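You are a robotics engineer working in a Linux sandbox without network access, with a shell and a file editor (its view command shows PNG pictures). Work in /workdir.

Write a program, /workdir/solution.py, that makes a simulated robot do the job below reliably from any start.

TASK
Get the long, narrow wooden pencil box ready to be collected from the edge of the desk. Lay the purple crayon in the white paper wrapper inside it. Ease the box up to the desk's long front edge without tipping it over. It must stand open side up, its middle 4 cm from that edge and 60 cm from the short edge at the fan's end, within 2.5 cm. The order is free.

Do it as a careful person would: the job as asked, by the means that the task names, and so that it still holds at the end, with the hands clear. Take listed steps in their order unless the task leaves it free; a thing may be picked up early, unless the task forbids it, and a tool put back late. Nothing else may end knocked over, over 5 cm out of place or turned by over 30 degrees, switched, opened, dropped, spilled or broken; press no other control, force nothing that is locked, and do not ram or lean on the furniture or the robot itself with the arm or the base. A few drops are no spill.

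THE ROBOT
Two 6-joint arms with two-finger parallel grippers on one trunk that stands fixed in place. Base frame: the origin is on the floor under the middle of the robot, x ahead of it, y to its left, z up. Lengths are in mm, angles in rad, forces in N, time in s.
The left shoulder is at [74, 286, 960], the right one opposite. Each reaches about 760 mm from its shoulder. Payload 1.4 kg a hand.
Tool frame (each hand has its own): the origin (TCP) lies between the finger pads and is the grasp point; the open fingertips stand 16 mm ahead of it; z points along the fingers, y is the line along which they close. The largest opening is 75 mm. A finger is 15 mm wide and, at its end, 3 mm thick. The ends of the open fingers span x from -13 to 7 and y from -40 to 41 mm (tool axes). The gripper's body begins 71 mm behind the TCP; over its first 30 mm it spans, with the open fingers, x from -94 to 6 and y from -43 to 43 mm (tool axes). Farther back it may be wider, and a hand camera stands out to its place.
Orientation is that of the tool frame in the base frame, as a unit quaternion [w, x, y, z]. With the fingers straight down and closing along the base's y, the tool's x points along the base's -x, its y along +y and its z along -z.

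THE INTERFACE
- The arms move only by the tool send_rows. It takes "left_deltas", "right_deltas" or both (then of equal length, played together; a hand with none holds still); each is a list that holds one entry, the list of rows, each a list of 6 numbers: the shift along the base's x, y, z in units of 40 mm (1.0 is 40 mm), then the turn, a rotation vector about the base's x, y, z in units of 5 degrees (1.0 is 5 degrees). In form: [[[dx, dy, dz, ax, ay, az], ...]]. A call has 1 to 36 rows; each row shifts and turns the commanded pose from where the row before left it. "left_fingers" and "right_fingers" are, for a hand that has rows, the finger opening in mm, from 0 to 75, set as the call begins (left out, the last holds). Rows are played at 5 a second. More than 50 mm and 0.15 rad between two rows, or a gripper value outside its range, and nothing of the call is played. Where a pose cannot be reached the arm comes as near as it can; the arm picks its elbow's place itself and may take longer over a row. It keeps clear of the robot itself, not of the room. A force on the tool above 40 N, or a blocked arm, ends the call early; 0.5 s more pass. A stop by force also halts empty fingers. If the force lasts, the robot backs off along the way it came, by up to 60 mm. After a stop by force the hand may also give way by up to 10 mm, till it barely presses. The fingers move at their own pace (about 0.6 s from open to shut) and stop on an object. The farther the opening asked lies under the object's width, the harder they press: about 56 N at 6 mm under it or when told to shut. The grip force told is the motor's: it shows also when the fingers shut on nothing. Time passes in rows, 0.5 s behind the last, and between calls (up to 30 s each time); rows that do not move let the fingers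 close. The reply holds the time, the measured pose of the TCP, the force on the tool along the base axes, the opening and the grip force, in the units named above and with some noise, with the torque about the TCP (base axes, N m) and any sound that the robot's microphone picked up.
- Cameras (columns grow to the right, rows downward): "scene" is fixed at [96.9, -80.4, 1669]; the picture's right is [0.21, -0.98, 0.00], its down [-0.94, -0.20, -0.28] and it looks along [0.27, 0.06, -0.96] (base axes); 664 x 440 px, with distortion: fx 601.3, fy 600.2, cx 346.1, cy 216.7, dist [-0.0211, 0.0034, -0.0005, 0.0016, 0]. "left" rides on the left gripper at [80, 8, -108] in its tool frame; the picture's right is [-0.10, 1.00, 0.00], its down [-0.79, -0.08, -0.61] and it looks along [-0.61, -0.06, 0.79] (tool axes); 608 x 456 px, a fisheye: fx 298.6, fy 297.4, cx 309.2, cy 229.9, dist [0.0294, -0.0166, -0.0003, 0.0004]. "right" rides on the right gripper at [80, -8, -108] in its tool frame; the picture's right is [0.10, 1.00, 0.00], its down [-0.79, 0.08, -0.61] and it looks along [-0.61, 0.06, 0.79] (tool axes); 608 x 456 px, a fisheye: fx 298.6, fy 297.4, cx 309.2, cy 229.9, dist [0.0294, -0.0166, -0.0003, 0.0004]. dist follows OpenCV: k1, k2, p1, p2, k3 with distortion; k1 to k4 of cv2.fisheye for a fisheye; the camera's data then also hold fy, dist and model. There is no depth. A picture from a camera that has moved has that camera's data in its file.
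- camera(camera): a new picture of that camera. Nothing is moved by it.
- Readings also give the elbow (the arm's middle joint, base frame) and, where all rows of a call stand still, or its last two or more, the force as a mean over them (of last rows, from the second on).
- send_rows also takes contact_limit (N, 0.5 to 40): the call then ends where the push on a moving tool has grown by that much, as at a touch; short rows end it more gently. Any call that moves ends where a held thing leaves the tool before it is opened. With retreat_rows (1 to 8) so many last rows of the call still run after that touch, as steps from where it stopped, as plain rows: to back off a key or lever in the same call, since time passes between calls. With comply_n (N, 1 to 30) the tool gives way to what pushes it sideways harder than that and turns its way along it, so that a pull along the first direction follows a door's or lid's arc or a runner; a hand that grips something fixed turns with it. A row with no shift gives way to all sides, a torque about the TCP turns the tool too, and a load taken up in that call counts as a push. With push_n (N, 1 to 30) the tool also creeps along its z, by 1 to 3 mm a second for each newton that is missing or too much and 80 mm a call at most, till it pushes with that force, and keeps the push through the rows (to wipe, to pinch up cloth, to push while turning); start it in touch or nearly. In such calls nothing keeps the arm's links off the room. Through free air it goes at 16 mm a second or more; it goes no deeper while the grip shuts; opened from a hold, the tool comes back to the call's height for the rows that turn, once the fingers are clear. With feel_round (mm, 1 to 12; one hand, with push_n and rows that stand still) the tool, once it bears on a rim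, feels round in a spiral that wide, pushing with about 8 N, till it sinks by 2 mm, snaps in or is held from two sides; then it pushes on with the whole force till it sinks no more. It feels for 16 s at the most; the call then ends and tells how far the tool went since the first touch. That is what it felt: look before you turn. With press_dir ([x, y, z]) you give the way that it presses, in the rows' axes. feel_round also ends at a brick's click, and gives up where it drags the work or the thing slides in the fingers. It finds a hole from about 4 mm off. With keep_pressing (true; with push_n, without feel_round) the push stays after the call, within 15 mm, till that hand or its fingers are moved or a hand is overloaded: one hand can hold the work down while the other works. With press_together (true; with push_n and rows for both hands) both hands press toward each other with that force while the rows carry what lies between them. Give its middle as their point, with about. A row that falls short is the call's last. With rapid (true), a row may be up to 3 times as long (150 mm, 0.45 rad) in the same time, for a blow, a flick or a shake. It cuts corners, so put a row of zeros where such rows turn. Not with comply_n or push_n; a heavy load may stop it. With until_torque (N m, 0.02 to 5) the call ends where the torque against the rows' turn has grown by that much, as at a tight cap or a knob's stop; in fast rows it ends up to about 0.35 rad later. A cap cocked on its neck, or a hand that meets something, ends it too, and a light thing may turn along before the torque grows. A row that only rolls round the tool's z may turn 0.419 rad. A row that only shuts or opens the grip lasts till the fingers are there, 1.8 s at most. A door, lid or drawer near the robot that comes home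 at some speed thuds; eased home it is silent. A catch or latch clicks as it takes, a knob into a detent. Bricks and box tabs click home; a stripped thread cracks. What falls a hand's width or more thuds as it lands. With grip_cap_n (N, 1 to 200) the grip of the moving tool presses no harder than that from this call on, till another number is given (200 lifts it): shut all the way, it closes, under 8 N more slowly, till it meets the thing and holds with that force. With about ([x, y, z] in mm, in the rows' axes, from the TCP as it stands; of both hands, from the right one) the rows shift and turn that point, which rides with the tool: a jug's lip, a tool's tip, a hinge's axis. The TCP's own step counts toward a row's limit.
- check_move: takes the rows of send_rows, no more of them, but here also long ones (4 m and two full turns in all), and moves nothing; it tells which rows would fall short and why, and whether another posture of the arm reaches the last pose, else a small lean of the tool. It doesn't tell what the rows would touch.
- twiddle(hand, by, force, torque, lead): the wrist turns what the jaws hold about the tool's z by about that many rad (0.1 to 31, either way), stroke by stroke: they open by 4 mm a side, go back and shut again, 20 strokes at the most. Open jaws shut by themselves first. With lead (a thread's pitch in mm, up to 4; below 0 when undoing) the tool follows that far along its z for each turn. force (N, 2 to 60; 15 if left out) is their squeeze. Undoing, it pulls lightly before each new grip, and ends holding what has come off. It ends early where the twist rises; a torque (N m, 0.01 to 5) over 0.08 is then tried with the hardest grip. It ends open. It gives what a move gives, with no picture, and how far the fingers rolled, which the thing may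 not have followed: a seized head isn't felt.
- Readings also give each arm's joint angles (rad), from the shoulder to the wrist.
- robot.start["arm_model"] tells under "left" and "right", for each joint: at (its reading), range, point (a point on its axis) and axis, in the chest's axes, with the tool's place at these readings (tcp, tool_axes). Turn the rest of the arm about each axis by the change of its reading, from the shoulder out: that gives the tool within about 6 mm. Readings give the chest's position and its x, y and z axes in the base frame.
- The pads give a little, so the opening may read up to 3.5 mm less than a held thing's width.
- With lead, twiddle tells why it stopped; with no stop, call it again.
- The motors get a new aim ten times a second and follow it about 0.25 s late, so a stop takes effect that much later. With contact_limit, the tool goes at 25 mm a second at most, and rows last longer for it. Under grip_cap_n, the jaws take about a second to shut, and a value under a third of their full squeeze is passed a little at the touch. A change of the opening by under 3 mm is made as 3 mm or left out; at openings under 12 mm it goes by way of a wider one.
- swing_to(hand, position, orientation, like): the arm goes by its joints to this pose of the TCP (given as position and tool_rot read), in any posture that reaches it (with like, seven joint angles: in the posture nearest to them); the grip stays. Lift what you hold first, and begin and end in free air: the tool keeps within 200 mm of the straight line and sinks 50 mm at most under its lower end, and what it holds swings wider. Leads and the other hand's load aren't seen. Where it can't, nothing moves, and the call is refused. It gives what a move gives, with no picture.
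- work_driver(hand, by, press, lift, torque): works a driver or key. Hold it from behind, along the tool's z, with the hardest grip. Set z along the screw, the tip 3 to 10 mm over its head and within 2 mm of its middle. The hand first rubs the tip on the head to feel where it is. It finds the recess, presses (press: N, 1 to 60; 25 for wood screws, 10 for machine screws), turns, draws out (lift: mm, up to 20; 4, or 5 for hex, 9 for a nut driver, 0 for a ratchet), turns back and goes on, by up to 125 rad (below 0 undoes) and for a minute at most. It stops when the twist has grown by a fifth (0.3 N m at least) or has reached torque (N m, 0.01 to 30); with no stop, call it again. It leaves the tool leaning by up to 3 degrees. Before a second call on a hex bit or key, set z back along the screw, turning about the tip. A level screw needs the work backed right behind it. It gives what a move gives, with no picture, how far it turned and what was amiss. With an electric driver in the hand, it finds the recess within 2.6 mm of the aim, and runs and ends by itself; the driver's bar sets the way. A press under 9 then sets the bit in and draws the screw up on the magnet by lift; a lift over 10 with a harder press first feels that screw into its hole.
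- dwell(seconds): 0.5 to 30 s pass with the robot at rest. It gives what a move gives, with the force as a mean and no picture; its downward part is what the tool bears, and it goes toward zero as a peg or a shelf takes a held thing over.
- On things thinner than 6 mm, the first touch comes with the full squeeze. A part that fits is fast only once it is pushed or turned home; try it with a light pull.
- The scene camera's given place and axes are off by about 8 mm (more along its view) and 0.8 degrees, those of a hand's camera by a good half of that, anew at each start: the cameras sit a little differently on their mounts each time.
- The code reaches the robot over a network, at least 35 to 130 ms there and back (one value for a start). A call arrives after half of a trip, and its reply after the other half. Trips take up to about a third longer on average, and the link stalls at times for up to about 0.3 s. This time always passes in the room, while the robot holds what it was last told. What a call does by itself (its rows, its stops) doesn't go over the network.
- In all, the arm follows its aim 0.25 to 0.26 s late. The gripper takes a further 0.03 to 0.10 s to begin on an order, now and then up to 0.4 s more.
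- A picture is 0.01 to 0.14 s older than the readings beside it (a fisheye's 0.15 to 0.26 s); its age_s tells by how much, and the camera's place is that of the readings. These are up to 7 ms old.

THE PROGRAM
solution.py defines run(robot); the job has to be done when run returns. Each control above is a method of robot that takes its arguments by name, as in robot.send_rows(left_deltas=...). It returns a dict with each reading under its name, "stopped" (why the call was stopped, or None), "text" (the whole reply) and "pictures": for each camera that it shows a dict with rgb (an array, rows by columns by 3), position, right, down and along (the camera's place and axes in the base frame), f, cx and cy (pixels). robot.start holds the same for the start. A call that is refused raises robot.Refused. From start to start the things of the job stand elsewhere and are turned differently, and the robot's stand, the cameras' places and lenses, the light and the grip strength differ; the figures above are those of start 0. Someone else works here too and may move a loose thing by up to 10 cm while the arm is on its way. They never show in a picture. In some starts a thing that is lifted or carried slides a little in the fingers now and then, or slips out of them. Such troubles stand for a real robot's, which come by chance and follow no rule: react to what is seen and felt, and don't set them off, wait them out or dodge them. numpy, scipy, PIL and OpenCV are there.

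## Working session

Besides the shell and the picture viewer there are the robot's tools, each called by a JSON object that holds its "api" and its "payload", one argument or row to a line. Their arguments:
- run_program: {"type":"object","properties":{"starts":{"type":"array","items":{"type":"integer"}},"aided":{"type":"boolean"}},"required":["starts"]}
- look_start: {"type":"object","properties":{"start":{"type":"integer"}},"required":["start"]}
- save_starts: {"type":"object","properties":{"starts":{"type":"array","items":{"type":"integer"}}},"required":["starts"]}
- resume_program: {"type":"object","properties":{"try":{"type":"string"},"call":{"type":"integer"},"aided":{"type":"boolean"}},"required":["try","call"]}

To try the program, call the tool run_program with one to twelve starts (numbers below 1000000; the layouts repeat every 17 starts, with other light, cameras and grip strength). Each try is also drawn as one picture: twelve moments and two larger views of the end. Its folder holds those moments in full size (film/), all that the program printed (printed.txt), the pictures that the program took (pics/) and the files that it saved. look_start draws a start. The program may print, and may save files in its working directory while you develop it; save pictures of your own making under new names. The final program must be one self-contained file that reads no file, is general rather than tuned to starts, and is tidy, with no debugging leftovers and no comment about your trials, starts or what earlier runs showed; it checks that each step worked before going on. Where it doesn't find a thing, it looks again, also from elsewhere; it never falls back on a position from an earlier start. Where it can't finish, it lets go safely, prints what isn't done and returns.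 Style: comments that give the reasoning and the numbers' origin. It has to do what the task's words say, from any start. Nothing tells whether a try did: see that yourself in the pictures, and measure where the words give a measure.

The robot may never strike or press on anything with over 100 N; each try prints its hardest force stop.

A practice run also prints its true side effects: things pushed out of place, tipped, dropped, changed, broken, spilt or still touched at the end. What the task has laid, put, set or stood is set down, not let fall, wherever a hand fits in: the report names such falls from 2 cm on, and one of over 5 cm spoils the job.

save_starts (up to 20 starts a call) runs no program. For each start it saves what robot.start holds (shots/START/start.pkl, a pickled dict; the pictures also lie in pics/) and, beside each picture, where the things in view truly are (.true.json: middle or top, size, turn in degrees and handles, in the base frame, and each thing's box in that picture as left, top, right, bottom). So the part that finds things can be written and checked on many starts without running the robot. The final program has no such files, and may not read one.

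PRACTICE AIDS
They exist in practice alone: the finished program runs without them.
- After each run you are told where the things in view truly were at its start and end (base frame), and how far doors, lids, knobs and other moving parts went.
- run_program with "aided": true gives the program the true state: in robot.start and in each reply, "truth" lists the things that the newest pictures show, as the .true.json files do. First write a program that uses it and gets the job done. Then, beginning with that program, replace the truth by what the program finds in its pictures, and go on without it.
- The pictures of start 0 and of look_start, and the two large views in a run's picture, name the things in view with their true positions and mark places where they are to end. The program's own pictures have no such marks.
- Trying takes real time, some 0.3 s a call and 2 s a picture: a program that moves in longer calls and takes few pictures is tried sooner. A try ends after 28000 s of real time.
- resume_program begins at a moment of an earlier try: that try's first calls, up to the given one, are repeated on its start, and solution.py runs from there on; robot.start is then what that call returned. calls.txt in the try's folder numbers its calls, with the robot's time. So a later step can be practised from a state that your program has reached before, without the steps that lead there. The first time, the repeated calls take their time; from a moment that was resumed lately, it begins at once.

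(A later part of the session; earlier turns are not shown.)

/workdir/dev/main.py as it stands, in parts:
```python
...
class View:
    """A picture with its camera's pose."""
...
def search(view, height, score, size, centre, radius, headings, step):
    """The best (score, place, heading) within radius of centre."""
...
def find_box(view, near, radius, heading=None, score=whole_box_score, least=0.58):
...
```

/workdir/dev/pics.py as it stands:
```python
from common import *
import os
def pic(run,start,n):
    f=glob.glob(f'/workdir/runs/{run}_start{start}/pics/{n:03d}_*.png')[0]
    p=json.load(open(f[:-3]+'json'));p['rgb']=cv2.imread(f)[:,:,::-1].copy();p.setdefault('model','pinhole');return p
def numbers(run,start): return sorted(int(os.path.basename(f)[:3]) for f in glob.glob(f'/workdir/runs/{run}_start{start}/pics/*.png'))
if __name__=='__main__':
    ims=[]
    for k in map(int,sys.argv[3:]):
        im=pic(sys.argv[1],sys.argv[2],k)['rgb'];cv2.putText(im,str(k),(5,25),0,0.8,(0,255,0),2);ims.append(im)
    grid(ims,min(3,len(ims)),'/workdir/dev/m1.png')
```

View /workdir/dev/m1.png

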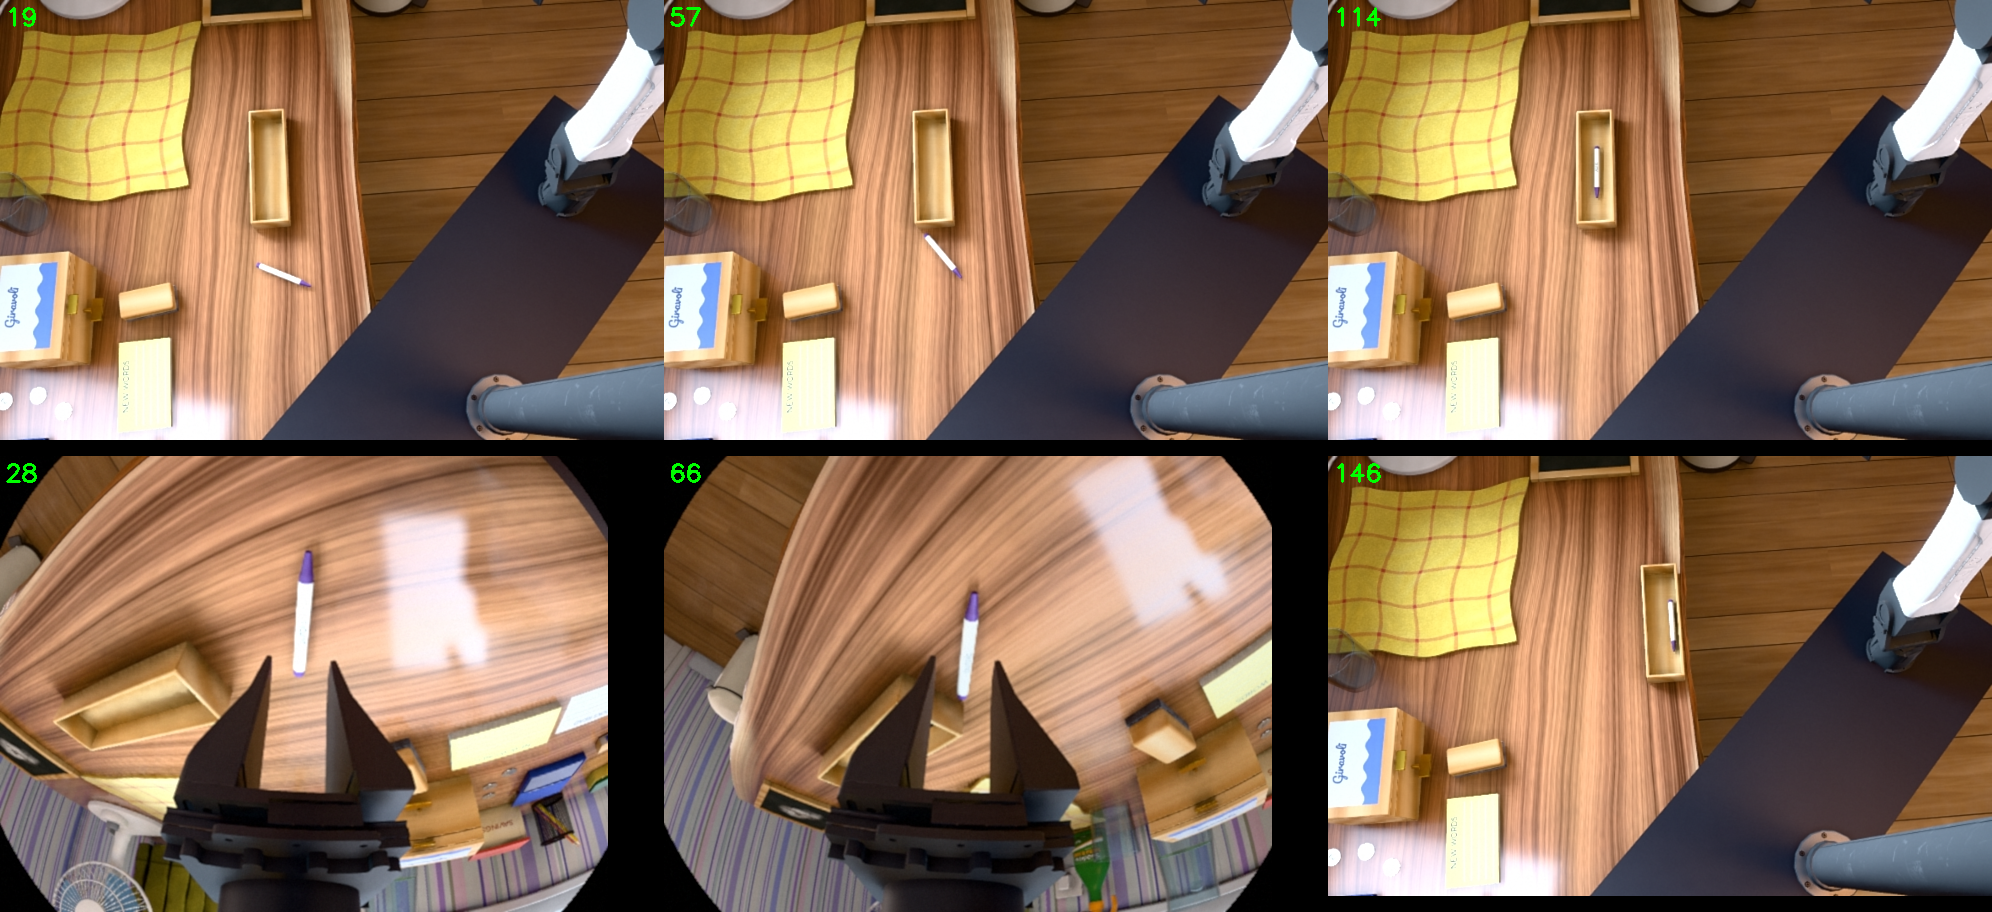

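{"api": "run_program", "payload": {
  "starts": [420,421,422,423,424,515,532,617,733,848]
}}

```text
start 420: the program ran to its end; ended at 167 s after 93 calls; force stops 0; side effects: none; picture: runs/028_start420/film.png
truly, at the start (base frame, mm): crayon middle [276.0, 319.0, 764.0], turned 172.0 degrees; pencil box top [355.0, 31.0, 764.0], turned 135.0 degrees; pencil box middle [355.0, 31.0, 775.0], turned 135.0 degrees; walnut desk top [354.0, 453.0, 760.0], turned 45.0 degrees; felt board eraser middle [400.0, 315.0, 776.0], turned 53.0 degrees; winding key middle [444.0, 374.0, 796.0], turned to -0.0 degrees (shut 0.0, open 1440.0); notepad middle [318.0, 403.0, 764.0], turned -43.0 degrees; music box lid middle [495.0, 424.0, 850.0], turned to -0.0 degrees (shut 0.0, open 100.0); music box middle [495.0, 424.0, 797.0], turned 45.0 degrees; coin middle [382.0, 509.0, 761.0], turned 45.0 degrees; reading record card middle [216.0, 506.0, 760.0], turned -45.0 degrees; coin middle [428.0, 520.0, 761.0], turned 75.0 degrees; tumbler middle [658.0, 346.0, 806.0], turned -45.0 degrees; coin middle [460.0, 559.0, 761.0], turned 105.0 degrees; ink pad middle [356.0, 611.0, 767.0], turned 45.0 degrees
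truly, at the end (base frame, mm): crayon middle [319.0, -15.0, 768.0], turned 133.0 degrees; pencil box top [340.0, -39.0, 764.0], turned 134.0 degrees; pencil box middle [340.0, -39.0, 775.0], turned 134.0 degrees; walnut desk top [354.0, 453.0, 760.0], turned 45.0 degrees; reading record card middle [216.0, 506.0, 760.0], turned -45.0 degrees; notepad middle [318.0, 403.0, 764.0], turned -43.0 degrees; coin middle [382.0, 509.0, 761.0], turned 45.0 degrees; ink pad middle [356.0, 611.0, 767.0], turned 45.0 degrees; music box lid middle [495.0, 424.0, 850.0], turned to -0.0 degrees (shut 0.0, open 100.0); coin middle [428.0, 520.0, 761.0], turned 75.0 degrees; winding key middle [444.0, 374.0, 796.0], turned to -0.0 degrees (shut 0.0, open 1440.0); felt board eraser middle [400.0, 315.0, 776.0], turned 53.0 degrees; coin middle [460.0, 559.0, 761.0], turned 105.0 degrees; music box middle [495.0, 424.0, 797.0], turned 45.0 degrees; ink pad lid middle [410.0, 664.0, 772.0], turned to 180.0 degrees (shut 0.0, open 180.0); money box lid middle [534.0, 661.0, 843.0], turned to -0.0 degrees (shut 0.0, open 110.0)
truly, parts that move: winding key turns from 0 (shut) to 1440 (open) degrees: -0 at the start, -0 to -0 on the way, -0 at the end; music box lid turns from 0 (shut) to 100 (open) degrees: -0 at the start, -0 to -0 on the way, -0 at the end; ink pad lid turns from 0 (shut) to 180 (open) degrees: 180 at the start, 180 to 180 on the way, 180 at the end; money box lid turns from 0 (shut) to 110 (open) degrees: -0 at the start, -0 to -0 on the way, -0 at the end
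While measuring: the front edge does not show
Done: the crayon lies in the box, and the box stands at its place by the edge.

start 421: the program ran to its end; ended at 166 s after 94 calls; force stops 0; side effects: none; picture: runs/028_start421/film.png
truly, at the start (base frame, mm): crayon middle [484.0, 78.0, 764.0], turned -50.0 degrees; pencil box top [429.0, -79.0, 764.0], turned 135.0 degrees; pencil box middle [429.0, -79.0, 775.0], turned 135.0 degrees; walnut desk top [389.0, 346.0, 760.0], turned 45.0 degrees; felt board eraser middle [435.0, 209.0, 776.0], turned 53.0 degrees; notepad middle [354.0, 297.0, 764.0], turned -43.0 degrees; winding key middle [480.0, 267.0, 796.0], turned to -0.0 degrees (shut 0.0, open 1440.0); music box lid middle [530.0, 318.0, 850.0], turned to -0.0 degrees (shut 0.0, open 100.0); music box middle [530.0, 318.0, 797.0], turned 45.0 degrees; reading record card middle [251.0, 399.0, 760.0], turned -45.0 degrees; coin middle [417.0, 403.0, 761.0], turned 45.0 degrees; coin middle [463.0, 414.0, 761.0], turned 75.0 degrees; tumbler middle [693.0, 240.0, 806.0], turned -45.0 degrees
truly, at the end (base frame, mm): crayon middle [342.0, -144.0, 768.0], turned -46.0 degrees; pencil box top [368.0, -143.0, 764.0], turned 134.0 degrees; pencil box middle [368.0, -143.0, 775.0], turned 134.0 degrees; walnut desk top [389.0, 346.0, 760.0], turned 45.0 degrees; rubber stamp middle [276.0, 530.0, 799.0], turned -33.0 degrees; reading record card middle [251.0, 399.0, 760.0], turned -45.0 degrees; coloured pencil middle [153.0, 527.0, 763.0], turned -135.0 degrees; ink pad middle [392.0, 505.0, 767.0], turned 45.0 degrees; coloured pencil middle [139.0, 577.0, 763.0], turned -127.0 degrees; coin middle [417.0, 403.0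, 761.0], turned 45.0 degrees; coloured pencil middle [100.0, 595.0, 763.0], turned -138.0 degrees; ink pad lid middle [445.0, 558.0, 772.0], turned to 180.0 degrees (shut 0.0, open 180.0); notepad middle [354.0, 297.0, 764.0], turned -43.0 degrees; coin middle [463.0, 414.0, 761.0], turned 75.0 degrees; coin middle [495.0, 452.0, 761.0], turned 105.0 degrees; sponge middle [347.0, 728.0, 776.0]
truly, parts that move: winding key turns from 0 (shut) to 1440 (open) degrees: -0 at the start, -0 to -0 on the way, -0 at the end; music box lid turns from 0 (shut) to 100 (open) degrees: -0 at the start, -0 to -0 on the way, -0 at the end; ink pad lid turns from 0 (shut) to 180 (open) degrees: 180 at the start, 180 to 180 on the way, 180 at the end; dial turns from 0 (shut) to 355 (open) degrees: 0 at the start, 0 to 0 on the way, 0 at the end
Done: the crayon lies in the box, and the box stands at its place by the edge.

start 422: the program ran to its end; ended at 177 s after 92 calls; force stops 0; side effects: none; picture: runs/028_start422/film.png
truly, at the start (base frame, mm): crayon middle [361.0, 136.0, 764.0], turned 137.0 degrees; pencil box top [389.0, -40.0, 764.0], turned 135.0 degrees; pencil box middle [389.0, -40.0, 775.0], turned 135.0 degrees; walnut desk top [354.0, 382.0, 760.0], turned 45.0 degrees; felt board eraser middle [400.0, 244.0, 776.0], turned 53.0 degrees; winding key middle [444.0, 303.0, 796.0], turned to -0.0 degrees (shut 0.0, open 1440.0); notepad middle [318.0, 332.0, 764.0], turned -43.0 degrees; music box lid middle [495.0, 353.0, 850.0], turned to -0.0 degrees (shut 0.0, open 100.0); music box middle [495.0, 353.0, 797.0], turned 45.0 degrees; reading record card middle [216.0, 435.0, 760.0], turned -45.0 degrees; coin middle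 [382.0, 438.0, 761.0], turned 45.0 degrees; coin middle [428.0, 449.0, 761.0], turned 75.0 degrees; tumbler middle [658.0, 276.0, 806.0], turned -45.0 degrees; coin middle [460.0, 488.0, 761.0], turned 105.0 degrees; ink pad middle [356.0, 540.0, 767.0], turned 45.0 degrees
truly, at the end (base frame, mm): crayon middle [310.0, -109.0, 768.0], turned 134.0 degrees; pencil box top [345.0, -116.0, 764.0], turned 134.0 degrees; pencil box middle [345.0, -116.0, 775.0], turned 134.0 degrees; walnut desk top [354.0, 382.0, 760.0], turned 45.0 degrees; rubber stamp middle [241.0, 566.0, 799.0], turned -33.0 degrees; reading record card middle [216.0, 435.0, 760.0], turned -45.0 degrees; ink pad middle [356.0, 540.0, 767.0], turned 45.0 degrees; coin middle [382.0, 438.0, 761.0], turned 45.0 degrees; notepad middle [318.0, 332.0, 764.0], turned -43.0 degrees; coloured pencil middle [117.0, 563.0, 763.0], turned -135.0 degrees; coin middle [428.0, 449.0, 761.0], turned 75.0 degrees; dial middle [212.0, 693.0, 808.0], turned to 0.0 degrees (shut 0.0, open 355.0); music box lid middle [495.0, 353.0, 850.0], turned to -0.0 degrees (shut 0.0, open 100.0); ink pad lid middle [410.0, 594.0, 772.0], turned to 180.0 degrees (shut 0.0, open 180.0); coin middle [460.0, 488.0, 761.0], turned 105.0 degrees; reading timer middle [212.0, 693.0, 777.0], turned -45.0 degrees
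truly, parts that move: winding key turns from 0 (shut) to 1440 (open) degrees: -0 at the start, -0 to -0 on the way, -0 at the end; music box lid turns from 0 (shut) to 100 (open) degrees: -0 at the start, -0 to -0 on the way, -0 at the end; ink pad lid turns from 0 (shut) to 180 (open) degrees: 180 at the start, 180 to 180 on the way, 180 at the end; dial turns from 0 (shut) to 355 (open) degrees: 0 at the start, 0 to 0 on the way, 0 at the end
Done: the crayon lies in the box, and the box stands at its place by the edge.

start 423: the program ran to its end; ended at 160 s after 90 calls; force stops 0; side effects: none; picture: runs/028_start423/film.png
truly, at the start (base frame, mm): crayon middle [488.0, 100.0, 764.0], turned -50.0 degrees; pencil box top [411.0, -72.0, 764.0], turned 135.0 degrees; pencil box middle [411.0, -72.0, 775.0], turned 135.0 degrees; walnut desk top [389.0, 346.0, 760.0], turned 45.0 degrees; rubber stamp middle [276.0, 530.0, 799.0], turned -33.0 degrees; reading record card middle [251.0, 399.0, 760.0], turned -45.0 degrees; ink pad middle [392.0, 505.0, 767.0], turned 45.0 degrees; coin middle [417.0, 403.0, 761.0], turned 45.0 degrees; coloured pencil middle [153.0, 527.0, 763.0], turned -135.0 degrees; notepad middle [354.0, 297.0, 764.0], turned -43.0 degrees; dial middle [248.0, 658.0, 808.0], turned to 0.0 degrees (shut 0.0, open 355.0); coin middle [463.0, 414.0, 761.0], turned 75.0 degrees; ink pad lid middle [445.0, 558.0, 772.0], turned to 180.0 degrees (shut 0.0, open 180.0); coloured pencil middle [139.0, 577.0, 763.0], turned -127.0 degrees; reading timer middle [248.0, 658.0, 777.0], turned -45.0 degrees; coin middle [495.0, 452.0, 761.0], turned 105.0 degrees
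truly, at the end (base frame, mm): crayon middle [341.0, -150.0, 768.0], turned -46.0 degrees; pencil box top [367.0, -147.0, 764.0], turned 134.0 degrees; pencil box middle [367.0, -147.0, 775.0], turned 134.0 degrees; walnut desk top [389.0, 346.0, 760.0], turned 45.0 degrees; reading record card middle [251.0, 399.0, 760.0], turned -45.0 degrees; coloured pencil middle [153.0, 527.0, 763.0], turned -135.0 degrees; ink pad middle [392.0, 505.0, 767.0], turned 45.0 degrees; coloured pencil middle [139.0, 577.0, 763.0], turned -127.0 degrees; coin middle [417.0, 403.0, 761.0], turned 45.0 degrees; ink pad lid middle [445.0, 558.0, 772.0], turned to 180.0 degrees (shut 0.0, open 180.0); notepad middle [354.0, 297.0, 764.0], turned -43.0 degrees; coin middle [463.0, 414.0, 761.0], turned 75.0 degrees; music box lid middle [530.0, 318.0, 850.0], turned to -0.0 degrees (shut 0.0, open 100.0); coloured pencil middle [481.0, 694.0, 828.0], turned 134.0 degrees; money box lid middle [569.0, 555.0, 843.0], turned to -0.0 degrees (shut 0.0, open 110.0); coloured pencil middle [487.0, 701.0, 828.0], turned 135.0 degrees
truly, parts that move: dial turns from 0 (shut) to 355 (open) degrees: 0 at the start, 0 to 0 on the way, 0 at the end; ink pad lid turns from 0 (shut) to 180 (open) degrees: 180 at the start, 180 to 180 on the way, 180 at the end; winding key turns from 0 (shut) to 1440 (open) degrees: -0 at the start, -0 to -0 on the way, -0 at the end; music box lid turns from 0 (shut) to 100 (open) degrees: -0 at the start, -0 to -0 on the way, -0 at the end; money box lid turns from 0 (shut) to 110 (open) degrees: -0 at the start, -0 to -0 on the way, -0 at the end
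Done: the crayon lies in the box, and the box stands at its place by the edge.

start 424: the program ran to its end; ended at 180 s after 99 calls; force stops 0; side effects: none; picture: runs/028_start424/film.png
truly, at the start (base frame, mm): crayon middle [303.0, 39.0, 764.0], turned -74.0 degrees; pencil box top [431.0, 56.0, 764.0], turned 135.0 degrees; pencil box middle [431.0, 56.0, 775.0], turned 135.0 degrees; walnut desk top [354.0, 382.0, 760.0], turned 45.0 degrees; felt board eraser middle [400.0, 244.0, 776.0], turned 53.0 degrees; winding key middle [444.0, 303.0, 796.0], turned to -0.0 degrees (shut 0.0, open 1440.0); notepad middle [318.0, 332.0, 764.0], turned -43.0 degrees; music box lid middle [495.0, 353.0, 850.0], turned to -0.0 degrees (shut 0.0, open 100.0); music box middle [495.0, 353.0, 797.0], turned 45.0 degrees; coin middle [382.0, 438.0, 761.0], turned 45.0 degrees; reading record card middle [216.0, 435.0, 760.0], turned -45.0 degrees; coin middle [428.0, 449.0, 761.0], turned 75.0 degrees; tumbler middle [658.0, 276.0, 806.0], turned -45.0 degrees
truly, at the end (base frame, mm): crayon middle [336.0, -91.0, 768.0], turned -46.0 degrees; pencil box top [338.0, -111.0, 764.0], turned 134.0 degrees; pencil box middle [338.0, -111.0, 775.0], turned 134.0 degrees; walnut desk top [354.0, 382.0, 760.0], turned 45.0 degrees; rubber stamp middle [241.0, 566.0, 799.0], turned -33.0 degrees; reading record card middle [216.0, 435.0, 760.0], turned -45.0 degrees; ink pad middle [356.0, 540.0, 767.0], turned 45.0 degrees; coin middle [382.0, 438.0, 761.0], turned 45.0 degrees; notepad middle [318.0, 332.0, 764.0], turned -43.0 degrees; ink pad lid middle [410.0, 594.0, 772.0], turned to 180.0 degrees (shut 0.0, open 180.0); coin middle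 [428.0, 449.0, 761.0], turned 75.0 degrees; music box lid middle [495.0, 353.0, 850.0], turned to -0.0 degrees (shut 0.0, open 100.0); coin middle [460.0, 488.0, 761.0], turned 105.0 degrees; coloured pencil middle [65.0, 630.0, 763.0], turned -138.0 degrees; winding key middle [444.0, 303.0, 796.0], turned to -0.0 degrees (shut 0.0, open 1440.0); money box lid middle [534.0, 590.0, 843.0], turned to -0.0 degrees (shut 0.0, open 110.0)
truly, parts that move: winding key turns from 0 (shut) to 1440 (open) degrees: -0 at the start, -0 to -0 on the way, -0 at the end; music box lid turns from 0 (shut) to 100 (open) degrees: -0 at the start, -0 to -0 on the way, -0 at the end; dial turns from 0 (shut) to 355 (open) degrees: 0 at the start, 0 to 0 on the way, 0 at the end; ink pad lid turns from 0 (shut) to 180 (open) degrees: 180 at the start, 180 to 180 on the way, 180 at the end; money box lid turns from 0 (shut) to 110 (open) degrees: -0 at the start, -0 to -0 on the way, -0 at the end
Done: the crayon lies in the box, and the box stands at its place by the edge.

start 515: the program ran to its end; ended at 206 s after 121 calls; force stops 0; side effects: none; picture: runs/028_start515/film.png
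truly, at the start (base frame, mm): crayon middle [192.0, 182.0, 764.0], turned 124.0 degrees; pencil box top [356.0, 47.0, 764.0], turned 135.0 degrees; pencil box middle [356.0, 47.0, 775.0], turned 135.0 degrees; walnut desk top [318.0, 417.0, 760.0], turned 45.0 degrees; felt board eraser middle [364.0, 279.0, 776.0], turned 53.0 degrees; winding key middle [409.0, 338.0, 796.0], turned to -0.0 degrees (shut 0.0, open 1440.0); notepad middle [283.0, 368.0, 764.0], turned -43.0 degrees; music box lid middle [459.0, 388.0, 850.0], turned to -0.0 degrees (shut 0.0, open 100.0); music box middle [460.0, 389.0, 797.0], turned 45.0 degrees; coin middle [347.0, 474.0, 761.0], turned 45.0 degrees; reading record card middle [180.0, 470.0, 760.0], turned -45.0 degrees; tumbler middle [622.0, 311.0, 806.0], turned -45.0 degrees; coin middle [393.0, 484.0, 761.0], turned 75.0 degrees
truly, at the end (base frame, mm): crayon middle [293.0, -78.0, 768.0], turned 134.0 degrees; pencil box top [309.0, -85.0, 764.0], turned 134.0 degrees; pencil box middle [309.0, -85.0, 775.0], turned 134.0 degrees; walnut desk top [318.0, 417.0, 760.0], turned 45.0 degrees; reading record card middle [180.0, 470.0, 760.0], turned -45.0 degrees; rubber stamp middle [205.0, 601.0, 799.0], turned -33.0 degrees; coin middle [347.0, 474.0, 761.0], turned 45.0 degrees; notepad middle [283.0, 368.0, 764.0], turned -43.0 degrees; music box lid middle [459.0, 388.0, 850.0], turned to -0.0 degrees (shut 0.0, open 100.0); ink pad middle [321.0, 576.0, 767.0], turned 45.0 degrees; winding key middle [409.0, 338.0, 796.0], turned to -0.0 degrees (shut 0.0, open 1440.0); music box middle [460.0, 389.0, 797.0], turned 45.0 degrees; felt board eraser middle [364.0, 279.0, 776.0], turned 53.0 degrees; coloured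 pencil middle [82.0, 598.0, 763.0], turned -135.0 degrees; money box middle [502.0, 629.0, 800.0], turned 45.0 degrees; water jug middle [658.0, 474.0, 865.0], turned 45.0 degrees
truly, parts that move: winding key turns from 0 (shut) to 1440 (open) degrees: -0 at the start, -0 to -0 on the way, -0 at the end; music box lid turns from 0 (shut) to 100 (open) degrees: -0 at the start, -0 to -0 on the way, -0 at the end; ink pad lid turns from 0 (shut) to 180 (open) degrees: 180 at the start, 180 to 180 on the way, 180 at the end; money box lid turns from 0 (shut) to 110 (open) degrees: -0 at the start, -0 to -0 on the way, -0 at the end
Done: the crayon lies in the box, and the box stands at its place by the edge.

start 532: the program ran to its end; ended at 280 s after 136 calls; force stops 0; side effects: none; picture: runs/028_start532/film.png
truly, at the start (base frame, mm): crayon middle [192.0, 182.0, 764.0], turned 125.0 degrees; pencil box top [356.0, 47.0, 764.0], turned 135.0 degrees; pencil box middle [356.0, 47.0, 775.0], turned 135.0 degrees; walnut desk top [318.0, 417.0, 760.0], turned 45.0 degrees; felt board eraser middle [364.0, 279.0, 776.0], turned 53.0 degrees; winding key middle [409.0, 338.0, 796.0], turned to -0.0 degrees (shut 0.0, open 1440.0); notepad middle [283.0, 368.0, 764.0], turned -43.0 degrees; music box lid middle [459.0, 388.0, 850.0], turned to -0.0 degrees (shut 0.0, open 100.0); music box middle [460.0, 389.0, 797.0], turned 45.0 degrees; coin middle [346.0, 474.0, 761.0], turned 45.0 degrees; reading record card middle [180.0, 470.0, 760.0], turned -45.0 degrees; coin middle [392.0, 484.0, 761.0], turned 75.0 degrees; tumbler middle [622.0, 311.0, 806.0], turned -45.0 degrees; coin middle [424.0, 523.0, 761.0], turned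 105.0 degrees; checked duster middle [686.0, 108.0, 763.0], its own corners [[680.0, -139.0, 763.0], [914.0, 90.0, 764.0], [696.0, 331.0, 765.0], [463.0, 104.0, 764.0]], 100% lying open
truly, at the end (base frame, mm): crayon middle [267.0, -60.0, 768.0], turned 134.0 degrees; pencil box top [303.0, -67.0, 764.0], turned 134.0 degrees; pencil box middle [303.0, -67.0, 775.0], turned 134.0 degrees; walnut desk top [318.0, 417.0, 760.0], turned 45.0 degrees; reading record card middle [180.0, 470.0, 760.0], turned -45.0 degrees; coin middle [346.0, 474.0, 761.0], turned 45.0 degrees; notepad middle [283.0, 368.0, 764.0], turned -43.0 degrees; music box lid middle [459.0, 388.0, 850.0], turned to -0.0 degrees (shut 0.0, open 100.0); ink pad middle [321.0, 576.0, 767.0], turned 45.0 degrees; coin middle [392.0, 484.0, 761.0], turned 75.0 degrees; winding key middle [409.0, 338.0, 796.0], turned to -0.0 degrees (shut 0.0, open 1440.0); coin middle [424.0, 523.0, 761.0], turned 105.0 degrees; ink pad lid middle [374.0, 629.0, 772.0], turned to 180.0 degrees (shut 0.0, open 180.0); music box middle [460.0, 389.0, 797.0], turned 45.0 degrees; felt board eraser middle [364.0, 279.0, 776.0], turned 53.0 degrees; water jug middle [658.0, 474.0, 865.0], turned 45.0 degrees
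truly, parts that move: winding key turns from 0 (shut) to 1440 (open) degrees: -0 at the start, -0 to -0 on the way, -0 at the end; music box lid turns from 0 (shut) to 100 (open) degrees: -0 at the start, -0 to -0 on the way, -0 at the end; ink pad lid turns from 0 (shut) to 180 (open) degrees: 180 at the start, 180 to 180 on the way, 180 at the end
Done: the crayon lies in the box, and the box stands at its place by the edge.

start 617: the program ran to its end; ended at 203 s after 121 calls; force stops 0; side effects: none; picture: runs/028_start617/film.png
truly, at the start (base frame, mm): crayon middle [192.0, 182.0, 764.0], turned 124.0 degrees; pencil box top [356.0, 47.0, 764.0], turned 135.0 degrees; pencil box middle [356.0, 47.0, 775.0], turned 135.0 degrees; walnut desk top [318.0, 417.0, 760.0], turned 45.0 degrees; felt board eraser middle [364.0, 279.0, 776.0], turned 53.0 degrees; winding key middle [409.0, 338.0, 796.0], turned to -0.0 degrees (shut 0.0, open 1440.0); music box lid middle [459.0, 388.0, 850.0], turned to -0.0 degrees (shut 0.0, open 100.0); notepad middle [283.0, 368.0, 764.0], turned -43.0 degrees; music box middle [460.0, 389.0, 797.0], turned 45.0 degrees; coin middle [347.0, 474.0, 761.0], turned 45.0 degrees; coin middle [393.0, 484.0, 761.0], turned 75.0 degrees; reading record card middle [180.0, 470.0, 760.0], turned -45.0 degrees; tumbler middle [622.0, 311.0, 806.0], turned -45.0 degrees; coin middle [424.0, 523.0, 761.0], turned 105.0 degrees; ink pad middle [321.0, 576.0, 767.0], turned 45.0 degrees; water jug middle [658.0, 474.0, 865.0], turned 45.0 degrees
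truly, at the end (base frame, mm): crayon middle [267.0, -67.0, 768.0], turned 135.0 degrees; pencil box top [304.0, -73.0, 764.0], turned 135.0 degrees; pencil box middle [304.0, -73.0, 775.0], turned 135.0 degrees; walnut desk top [318.0, 417.0, 760.0], turned 45.0 degrees; reading record card middle [180.0, 470.0, 760.0], turned -45.0 degrees; rubber stamp middle [205.0, 601.0, 799.0], turned -33.0 degrees; coin middle [347.0, 474.0, 761.0], turned 45.0 degrees; notepad middle [283.0, 368.0, 764.0], turned -43.0 degrees; ink pad middle [321.0, 576.0, 767.0], turned 45.0 degrees; music box lid middle [459.0, 388.0, 850.0], turned to -0.0 degrees (shut 0.0, open 100.0); coin middle [393.0, 484.0, 761.0], turned 75.0 degrees; winding key middle [409.0, 338.0, 796.0], turned to -0.0 degrees (shut 0.0, open 1440.0); music box middle [460.0, 389.0, 797.0], turned 45.0 degrees; felt board eraser middle [364.0, 279.0, 776.0], turned 53.0 degrees; coloured pencil middle [82.0, 598.0, 763.0], turned -135.0 degrees; money box lid middle [499.0, 626.0, 843.0], turned to -0.0 degrees (shut 0.0, open 110.0)
truly, parts that move: winding key turns from 0 (shut) to 1440 (open) degrees: -0 at the start, -0 to -0 on the way, -0 at the end; music box lid turns from 0 (shut) to 100 (open) degrees: -0 at the start, -0 to -0 on the way, -0 at the end; ink pad lid turns from 0 (shut) to 180 (open) degrees: 180 at the start, 180 to 180 on the way, 180 at the end; money box lid turns from 0 (shut) to 110 (open) degrees: -0 at the start, -0 to -0 on the way, -0 at the end
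Done: the crayon lies in the box, and the box stands at its place by the edge.

start 733: the program ran to its end; ended at 260 s after 121 calls; force stops 0; side effects: none; picture: runs/028_start733/film.png
truly, at the start (base frame, mm): crayon middle [551.0, 123.0, 764.0], turned 116.0 degrees; pencil box top [519.0, -52.0, 764.0], turned 90.0 degrees; pencil box middle [519.0, -52.0, 775.0], turned 90.0 degrees; walnut desk top [820.0, 220.0, 760.0], turned 0.0 degrees; chalk slate middle [580.0, -550.0, 765.0], turned 0.0 degrees
truly, at the end (base frame, mm): crayon middle [448.0, -93.0, 768.0], turned 89.0 degrees; pencil box top [468.0, -119.0, 764.0], turned 89.0 degrees; pencil box middle [468.0, -119.0, 775.0], turned 89.0 degrees; walnut desk top [820.0, 220.0, 760.0], turned 0.0 degrees; chalk slate middle [580.0, -550.0, 765.0], turned 0.0 degrees
truly, parts that move: winding key turns from 0 (shut) to 1440 (open) degrees: -0 at the start, -0 to -0 on the way, -0 at the end; music box lid turns from 0 (shut) to 100 (open) degrees: -0 at the start, -0 to -0 on the way, -0 at the end
Setback: a thing is no longer where it was
Setback: the hand's picture does not match the desk
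Setback: the crayon is not where it was seen
Done: the crayon lies in the box, and the box stands at its place by the edge.

start 848: the program ran to its end; ended at 162 s after 87 calls; force stops 0; side effects: none; picture: runs/028_start848/film.png
truly, at the start (base frame, mm): crayon middle [488.0, 100.0, 764.0], turned -50.0 degrees; pencil box top [411.0, -72.0, 764.0], turned 135.0 degrees; pencil box middle [411.0, -72.0, 775.0], turned 135.0 degrees; walnut desk top [389.0, 346.0, 760.0], turned 45.0 degrees; rubber stamp middle [276.0, 530.0, 799.0], turned -33.0 degrees; reading record card middle [251.0, 399.0, 760.0], turned -45.0 degrees; ink pad middle [392.0, 505.0, 767.0], turned 45.0 degrees; coin middle [417.0, 403.0, 761.0], turned 45.0 degrees; coloured pencil middle [153.0, 527.0, 763.0], turned -135.0 degrees; notepad middle [354.0, 297.0, 764.0], turned -43.0 degrees; dial middle [248.0, 658.0, 808.0], turned to 0.0 degrees (shut 0.0, open 355.0); coin middle [463.0, 414.0, 761.0], turned 75.0 degrees; ink pad lid middle [445.0, 558.0, 772.0], turned to 180.0 degrees (shut 0.0, open 180.0); coloured pencil middle [139.0, 577.0, 763.0], turned -127.0 degrees; reading timer middle [248.0, 658.0, 777.0], turned -45.0 degrees; coin middle [495.0, 452.0, 761.0], turned 105.0 degrees
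truly, at the end (base frame, mm): crayon middle [342.0, -143.0, 768.0], turned -46.0 degrees; pencil box top [374.0, -146.0, 764.0], turned 134.0 degrees; pencil box middle [374.0, -146.0, 775.0], turned 134.0 degrees; walnut desk top [389.0, 346.0, 760.0], turned 45.0 degrees; rubber stamp middle [276.0, 530.0, 799.0], turned -33.0 degrees; reading record card middle [251.0, 399.0, 760.0], turned -45.0 degrees; ink pad middle [392.0, 505.0, 767.0], turned 45.0 degrees; coin middle [417.0, 403.0, 761.0], turned 45.0 degrees; ink pad lid middle [445.0, 558.0, 772.0], turned to 180.0 degrees (shut 0.0, open 180.0); notepad middle [354.0, 297.0, 764.0], turned -43.0 degrees; coin middle [463.0, 414.0, 761.0], turned 75.0 degrees; music box lid middle [530.0, 318.0, 850.0], turned to -0.0 degrees (shut 0.0, open 100.0); coloured pencil middle [481.0, 694.0, 828.0], turned 134.0 degrees; money box lid middle [569.0, 555.0, 843.0], turned to -0.0 degrees (shut 0.0, open 110.0); coloured pencil middle [487.0, 701.0, 828.0], turned 135.0 degrees; winding key middle [480.0, 267.0, 796.0], turned to -0.0 degrees (shut 0.0, open 1440.0)
truly, parts that move: dial turns from 0 (shut) to 355 (open) degrees: 0 at the start, 0 to 0 on the way, 0 at the end; ink pad lid turns from 0 (shut) to 180 (open) degrees: 180 at the start, 180 to 180 on the way, 180 at the end; winding key turns from 0 (shut) to 1440 (open) degrees: -0 at the start, -0 to -0 on the way, -0 at the end; music box lid turns from 0 (shut) to 100 (open) degrees: -0 at the start, -0 to -0 on the way, -0 at the end; money box lid turns from 0 (shut) to 110 (open) degrees: -0 at the start, -0 to -0 on the way, -0 at the end
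Done: the crayon lies in the box, and the box stands at its place by the edge.
```

```bash
cd /workdir && python - <<'E'
import numpy as np
ends={420:((354,452),(340,-39),(319,-15),134),421:((389,346),(368,-143),(342,-144),134),422:((354,382),(345,-116),(310,-109),134),423:((389,346),(367,-147),(341,-150),134),424:((354,382),(338,-111),(336,-91),134),515:((318,417),(309,-85),(293,-78),134),532:((318,417),(303,-67),(267,-60),134),617:((318,417),(304,-73),(267,-67),135),733:((820,220),(468,-119),(448,-93),89),848:((389,346),(374,-146),(342,-143),134)}
G={(318,417):(304,-78),(354,382):(340,-113),(354,452):(340,-43),(389,346):(375,-149),(389,417):(375,-78),(424,382):(410,-113),(820,220):(460,-120)}
for s,(d,b,c,h) in ends.items():
    a=np.radians(h);F=np.array([[np.cos(a),np.sin(a)],[-np.sin(a),np.cos(a)]])
    e=np.array(b)-G[d]
    print(s,s%17,'box off %.1f'%np.linalg.norm(e),'along/across',(F@e).round(1),'crayon in box axes',(F@(np.array(c)-b)).round(1))
E
ls runs/028_start733/pics | grep png | tr '\n' ' '; echo; ls runs/028_start532/pics | grep png | tr '\n' ' '
```

```text
420 12 box off 4.0 along/across [ 2.9 -2.8] crayon in box axes [31.9 -1.6]
421 13 box off 9.2 along/across [9.2 0.9] crayon in box axes [17.3 19.4]
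422 14 box off 5.8 along/across [-5.6 -1.5] crayon in box axes [29.3 20.3]
423 15 box off 8.2 along/across [7.  4.4] crayon in box axes [15.9 20.8]
424 16 box off 2.8 along/across [2.8 0. ] crayon in box axes [ 15.8 -12.5]
515 5 box off 8.6 along/across [-8.5  1.3] crayon in box axes [16.1  6.6]
532 5 box off 11.0 along/across [ 8.6 -6.9] crayon in box axes [30. 21.]
617 5 box off 5.0 along/across [ 3.5 -3.5] crayon in box axes [30.4 21.9]
733 2 box off 8.1 along/across [ 1.1 -8. ] crayon in box axes [25.6 20.5]
848 15 box off 3.2 along/across [ 2.9 -1.4] crayon in box axes [24.4 20.9]
000_left.png 000_right.png 000_scene.png 003_scene.png 006_right.png 009_right.png 012_right.png 015_right.png 018_scene.png 022_left.png 029_left.png 033_scene.png 037_left.png 043_left.png 069_left.png 073_left.png 090_scene.png 094_right.png 096_scene.png 100_right.png 102_scene.png 104_right.png 109_right.png 114_right.png 116_right.png 143_scene.png 145_right.png 
000_left.png 000_right.png 000_scene.png 004_scene.png 007_left.png 011_left.png 015_right.png 018_right.png 020_right.png 023_right.png 026_scene.png 030_left.png 035_left.png 059_left.png 065_left.png 083_scene.png 087_left.png 090_left.png 120_scene.png 122_right.png 126_left.png 131_left.png 134_left.png 140_left.png 160_scene.png 162_right.png 
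```

View /workdir/runs/028_start733/film.png

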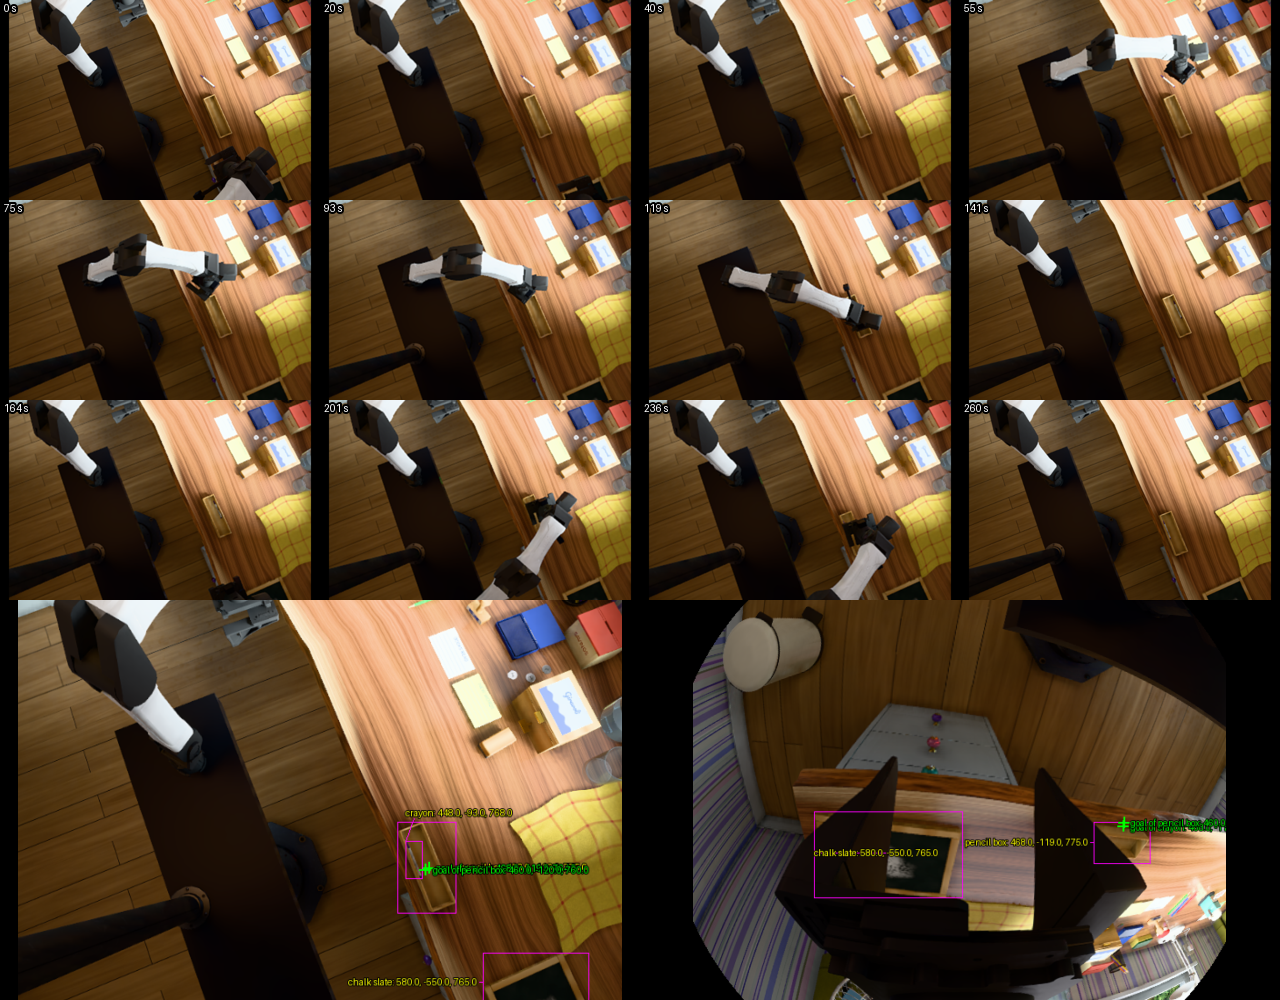

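```bash
cd /workdir/dev && python pics.py 028 733 90 94 100 102 104 143 && cat common.py
```

```text
import pickle,json,sys,numpy as np,cv2
def load(i): return pickle.load(open(f'/workdir/shots/{i}/start.pkl','rb'))
def truth(i):
    T={}
    for c in ['scene','left','right']:
        for t in json.load(open(f'/workdir/shots/{i}/pics/000_{c}.true.json'))['things']:
            T[t['name']+('T' if 'top' in t else '')]=t
    return T
def project(p,P):
    P=np.asarray(P,float)
    d=P-np.asarray(p['position'])
    x=d@np.asarray(p['right']);y=d@np.asarray(p['down']);z=d@np.asarray(p['along'])
    k=p['dist']
    if p['model']=='fisheye':
        r=np.hypot(x,y)+1e-9;th=np.arctan2(r,z)
        t2=th*th
        td=th*(1+k[0]*t2+k[1]*t2**2+k[2]*t2**3+k[3]*t2**4)
        a=x/r*td;b=y/r*td
        ok=th<1.25
    else:
        zz=np.maximum(z,1e-3);x=x/zz;y=y/zz;r2=x*x+y*y
        s=1+k[0]*r2+k[1]*r2**2+k[4]*r2**3
        a=x*s+2*k[2]*x*y+k[3]*(r2+2*x*x);b=y*s+k[2]*(r2+2*y*y)+2*k[3]*x*y
        ok=(z>0)&(r2<1.5)
    u=p['cx']+p['f']*a;v=p['cy']+p['fy']*b
    return np.stack([np.where(ok,u,-1e4),np.where(ok,v,-1e4)],-1)
def deskframe(T):
    d=T['walnut deskT'];a=np.radians(d['yaw'])
    return np.array(d['top'][:2]),np.array([np.cos(a),np.sin(a)]),np.array([-np.sin(a),np.cos(a)])
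def ortho(p,c,U,V,ur,vr,res,z=760):
    # rows: u descending; cols: v descending
    us=np.arange(ur[1],ur[0],-res);vs=np.arange(vr[1],vr[0],-res)
    vv,uu=np.meshgrid(vs,us)
    P=np.dstack([c[0]+uu*U[0]+vv*V[0],c[1]+uu*U[1]+vv*V[1],np.full(uu.shape,z)])
    q=project(p,P).astype(np.float32)
    return cv2.remap(p['rgb'],q[...,0],q[...,1],cv2.INTER_LINEAR)
import glob
def log(i,run='005'):
    return pickle.load(open(glob.glob(f'/workdir/runs/{run}_start{i}/log.pkl')[0],'rb'))
def get(L,tag,n=0): return [e for e in L if e['tag']==tag][n]
def grid(ims,c,out,rgb=True):
    H=max(i.shape[0] for i in ims);W=max(i.shape[1] for i in ims)
    r=(len(ims)+c-1)//c
    M=np.zeros((r*H,c*W,3),np.uint8)
    for k,im in enumerate(ims):
        if im.ndim==2: im=np.dstack([im]*3)
        M[k//c*H:k//c*H+im.shape[0],k%c*W:k%c*W+im.shape[1]]=np.clip(im,0,255)
    cv2.imwrite(out,M[:,:,::-1] if rgb else M)
```

View /workdir/dev/m1.png

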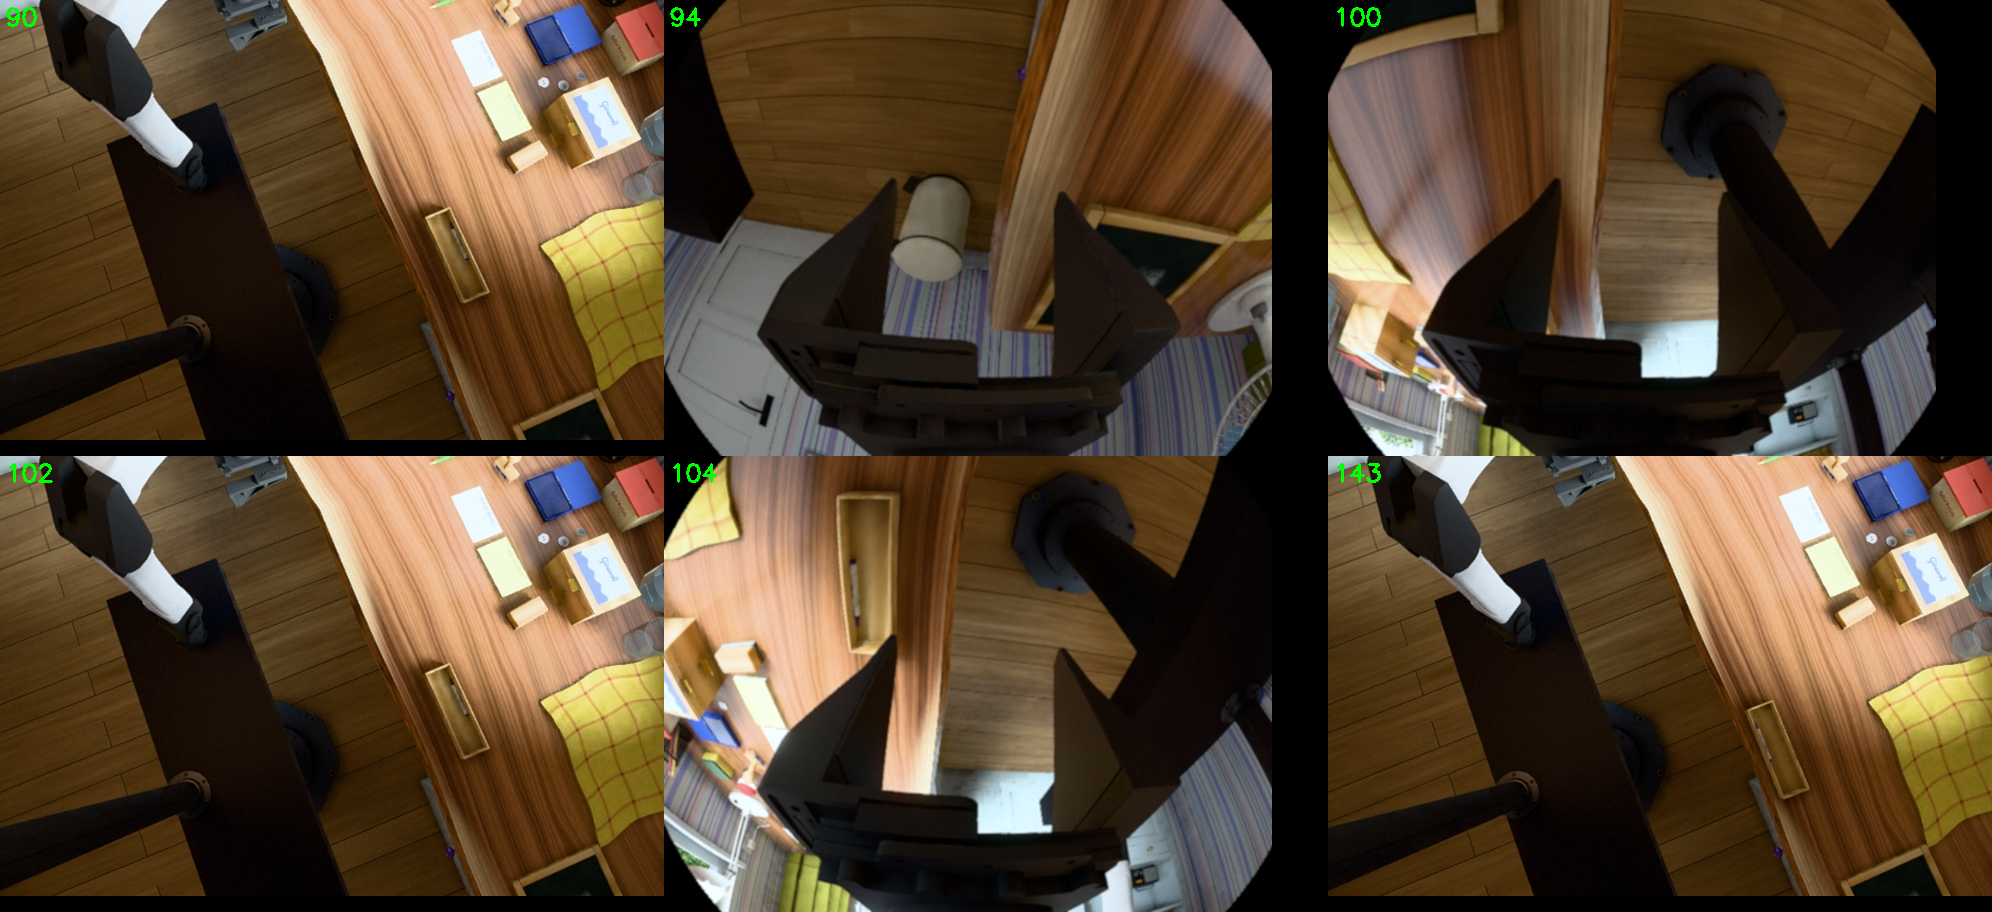

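```bash
cd /workdir/dev && cat > t733.py <<'E'
from pics import *
import main as M
def score(view,centre,radius):
    model=(view,M.CRAYON_WIDTH/2,M.crayon_score,(55,16))
    _,c,h=M.search(*model,centre,radius,np.radians(np.arange(0,360,6.0)),2)
    s,c,h=M.search(*model,c,6,h+np.radians(np.arange(-5,5.1,1)),0.5)
    return round(float(s),2),c.round(),round(np.degrees(h))
for n in (3,18,33,90,96,102,143):
    v=M.View(pic('028','733',n))
    b=M.find_box(v,*M.REACH)
    print(n,'box',b and b.centre.round(),'global',score(v,*M.REACH),'inbox',score(v,b.centre,60))
E
python t733.py
```

```text
3 box [511. -44.] global (0.82, array([543., 132.]), 116) inbox (0.07, array([547.,   9.]), 91)
18 box [511. -44.] global (0.81, array([543., 132.]), 116) inbox (0.07, array([547.,  10.]), 91)
33 box [511. -44.] global (0.92, array([463., 120.]), 117) inbox (0.07, array([547., -32.]), 91)
90 box [507. -41.] global (0.65, array([ 382., -344.]), 86) inbox (0.2, array([529., -15.]), 90)
96 box [507. -41.] global (0.66, array([ 383., -345.]), 85) inbox (0.2, array([529., -15.]), 90)
102 box [507. -41.] global (0.64, array([ 383., -344.]), 85) inbox (0.19, array([529., -15.]), 90)
143 box [ 459. -111.] global (0.64, array([ 382., -348.]), 87) inbox (0.33, array([441., -91.]), 270)
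```

```bash
cd /workdir/dev && python pics.py 028 532 4 7 11 26 83 120 122 126 160 && python - <<'E'
import cv2
im=cv2.imread('/workdir/dev/m1.png');cv2.imwrite('/workdir/dev/m1.png',cv2.resize(im,None,fx=0.8,fy=0.8,interpolation=cv2.INTER_AREA))
E
```

```text
(no output)
```

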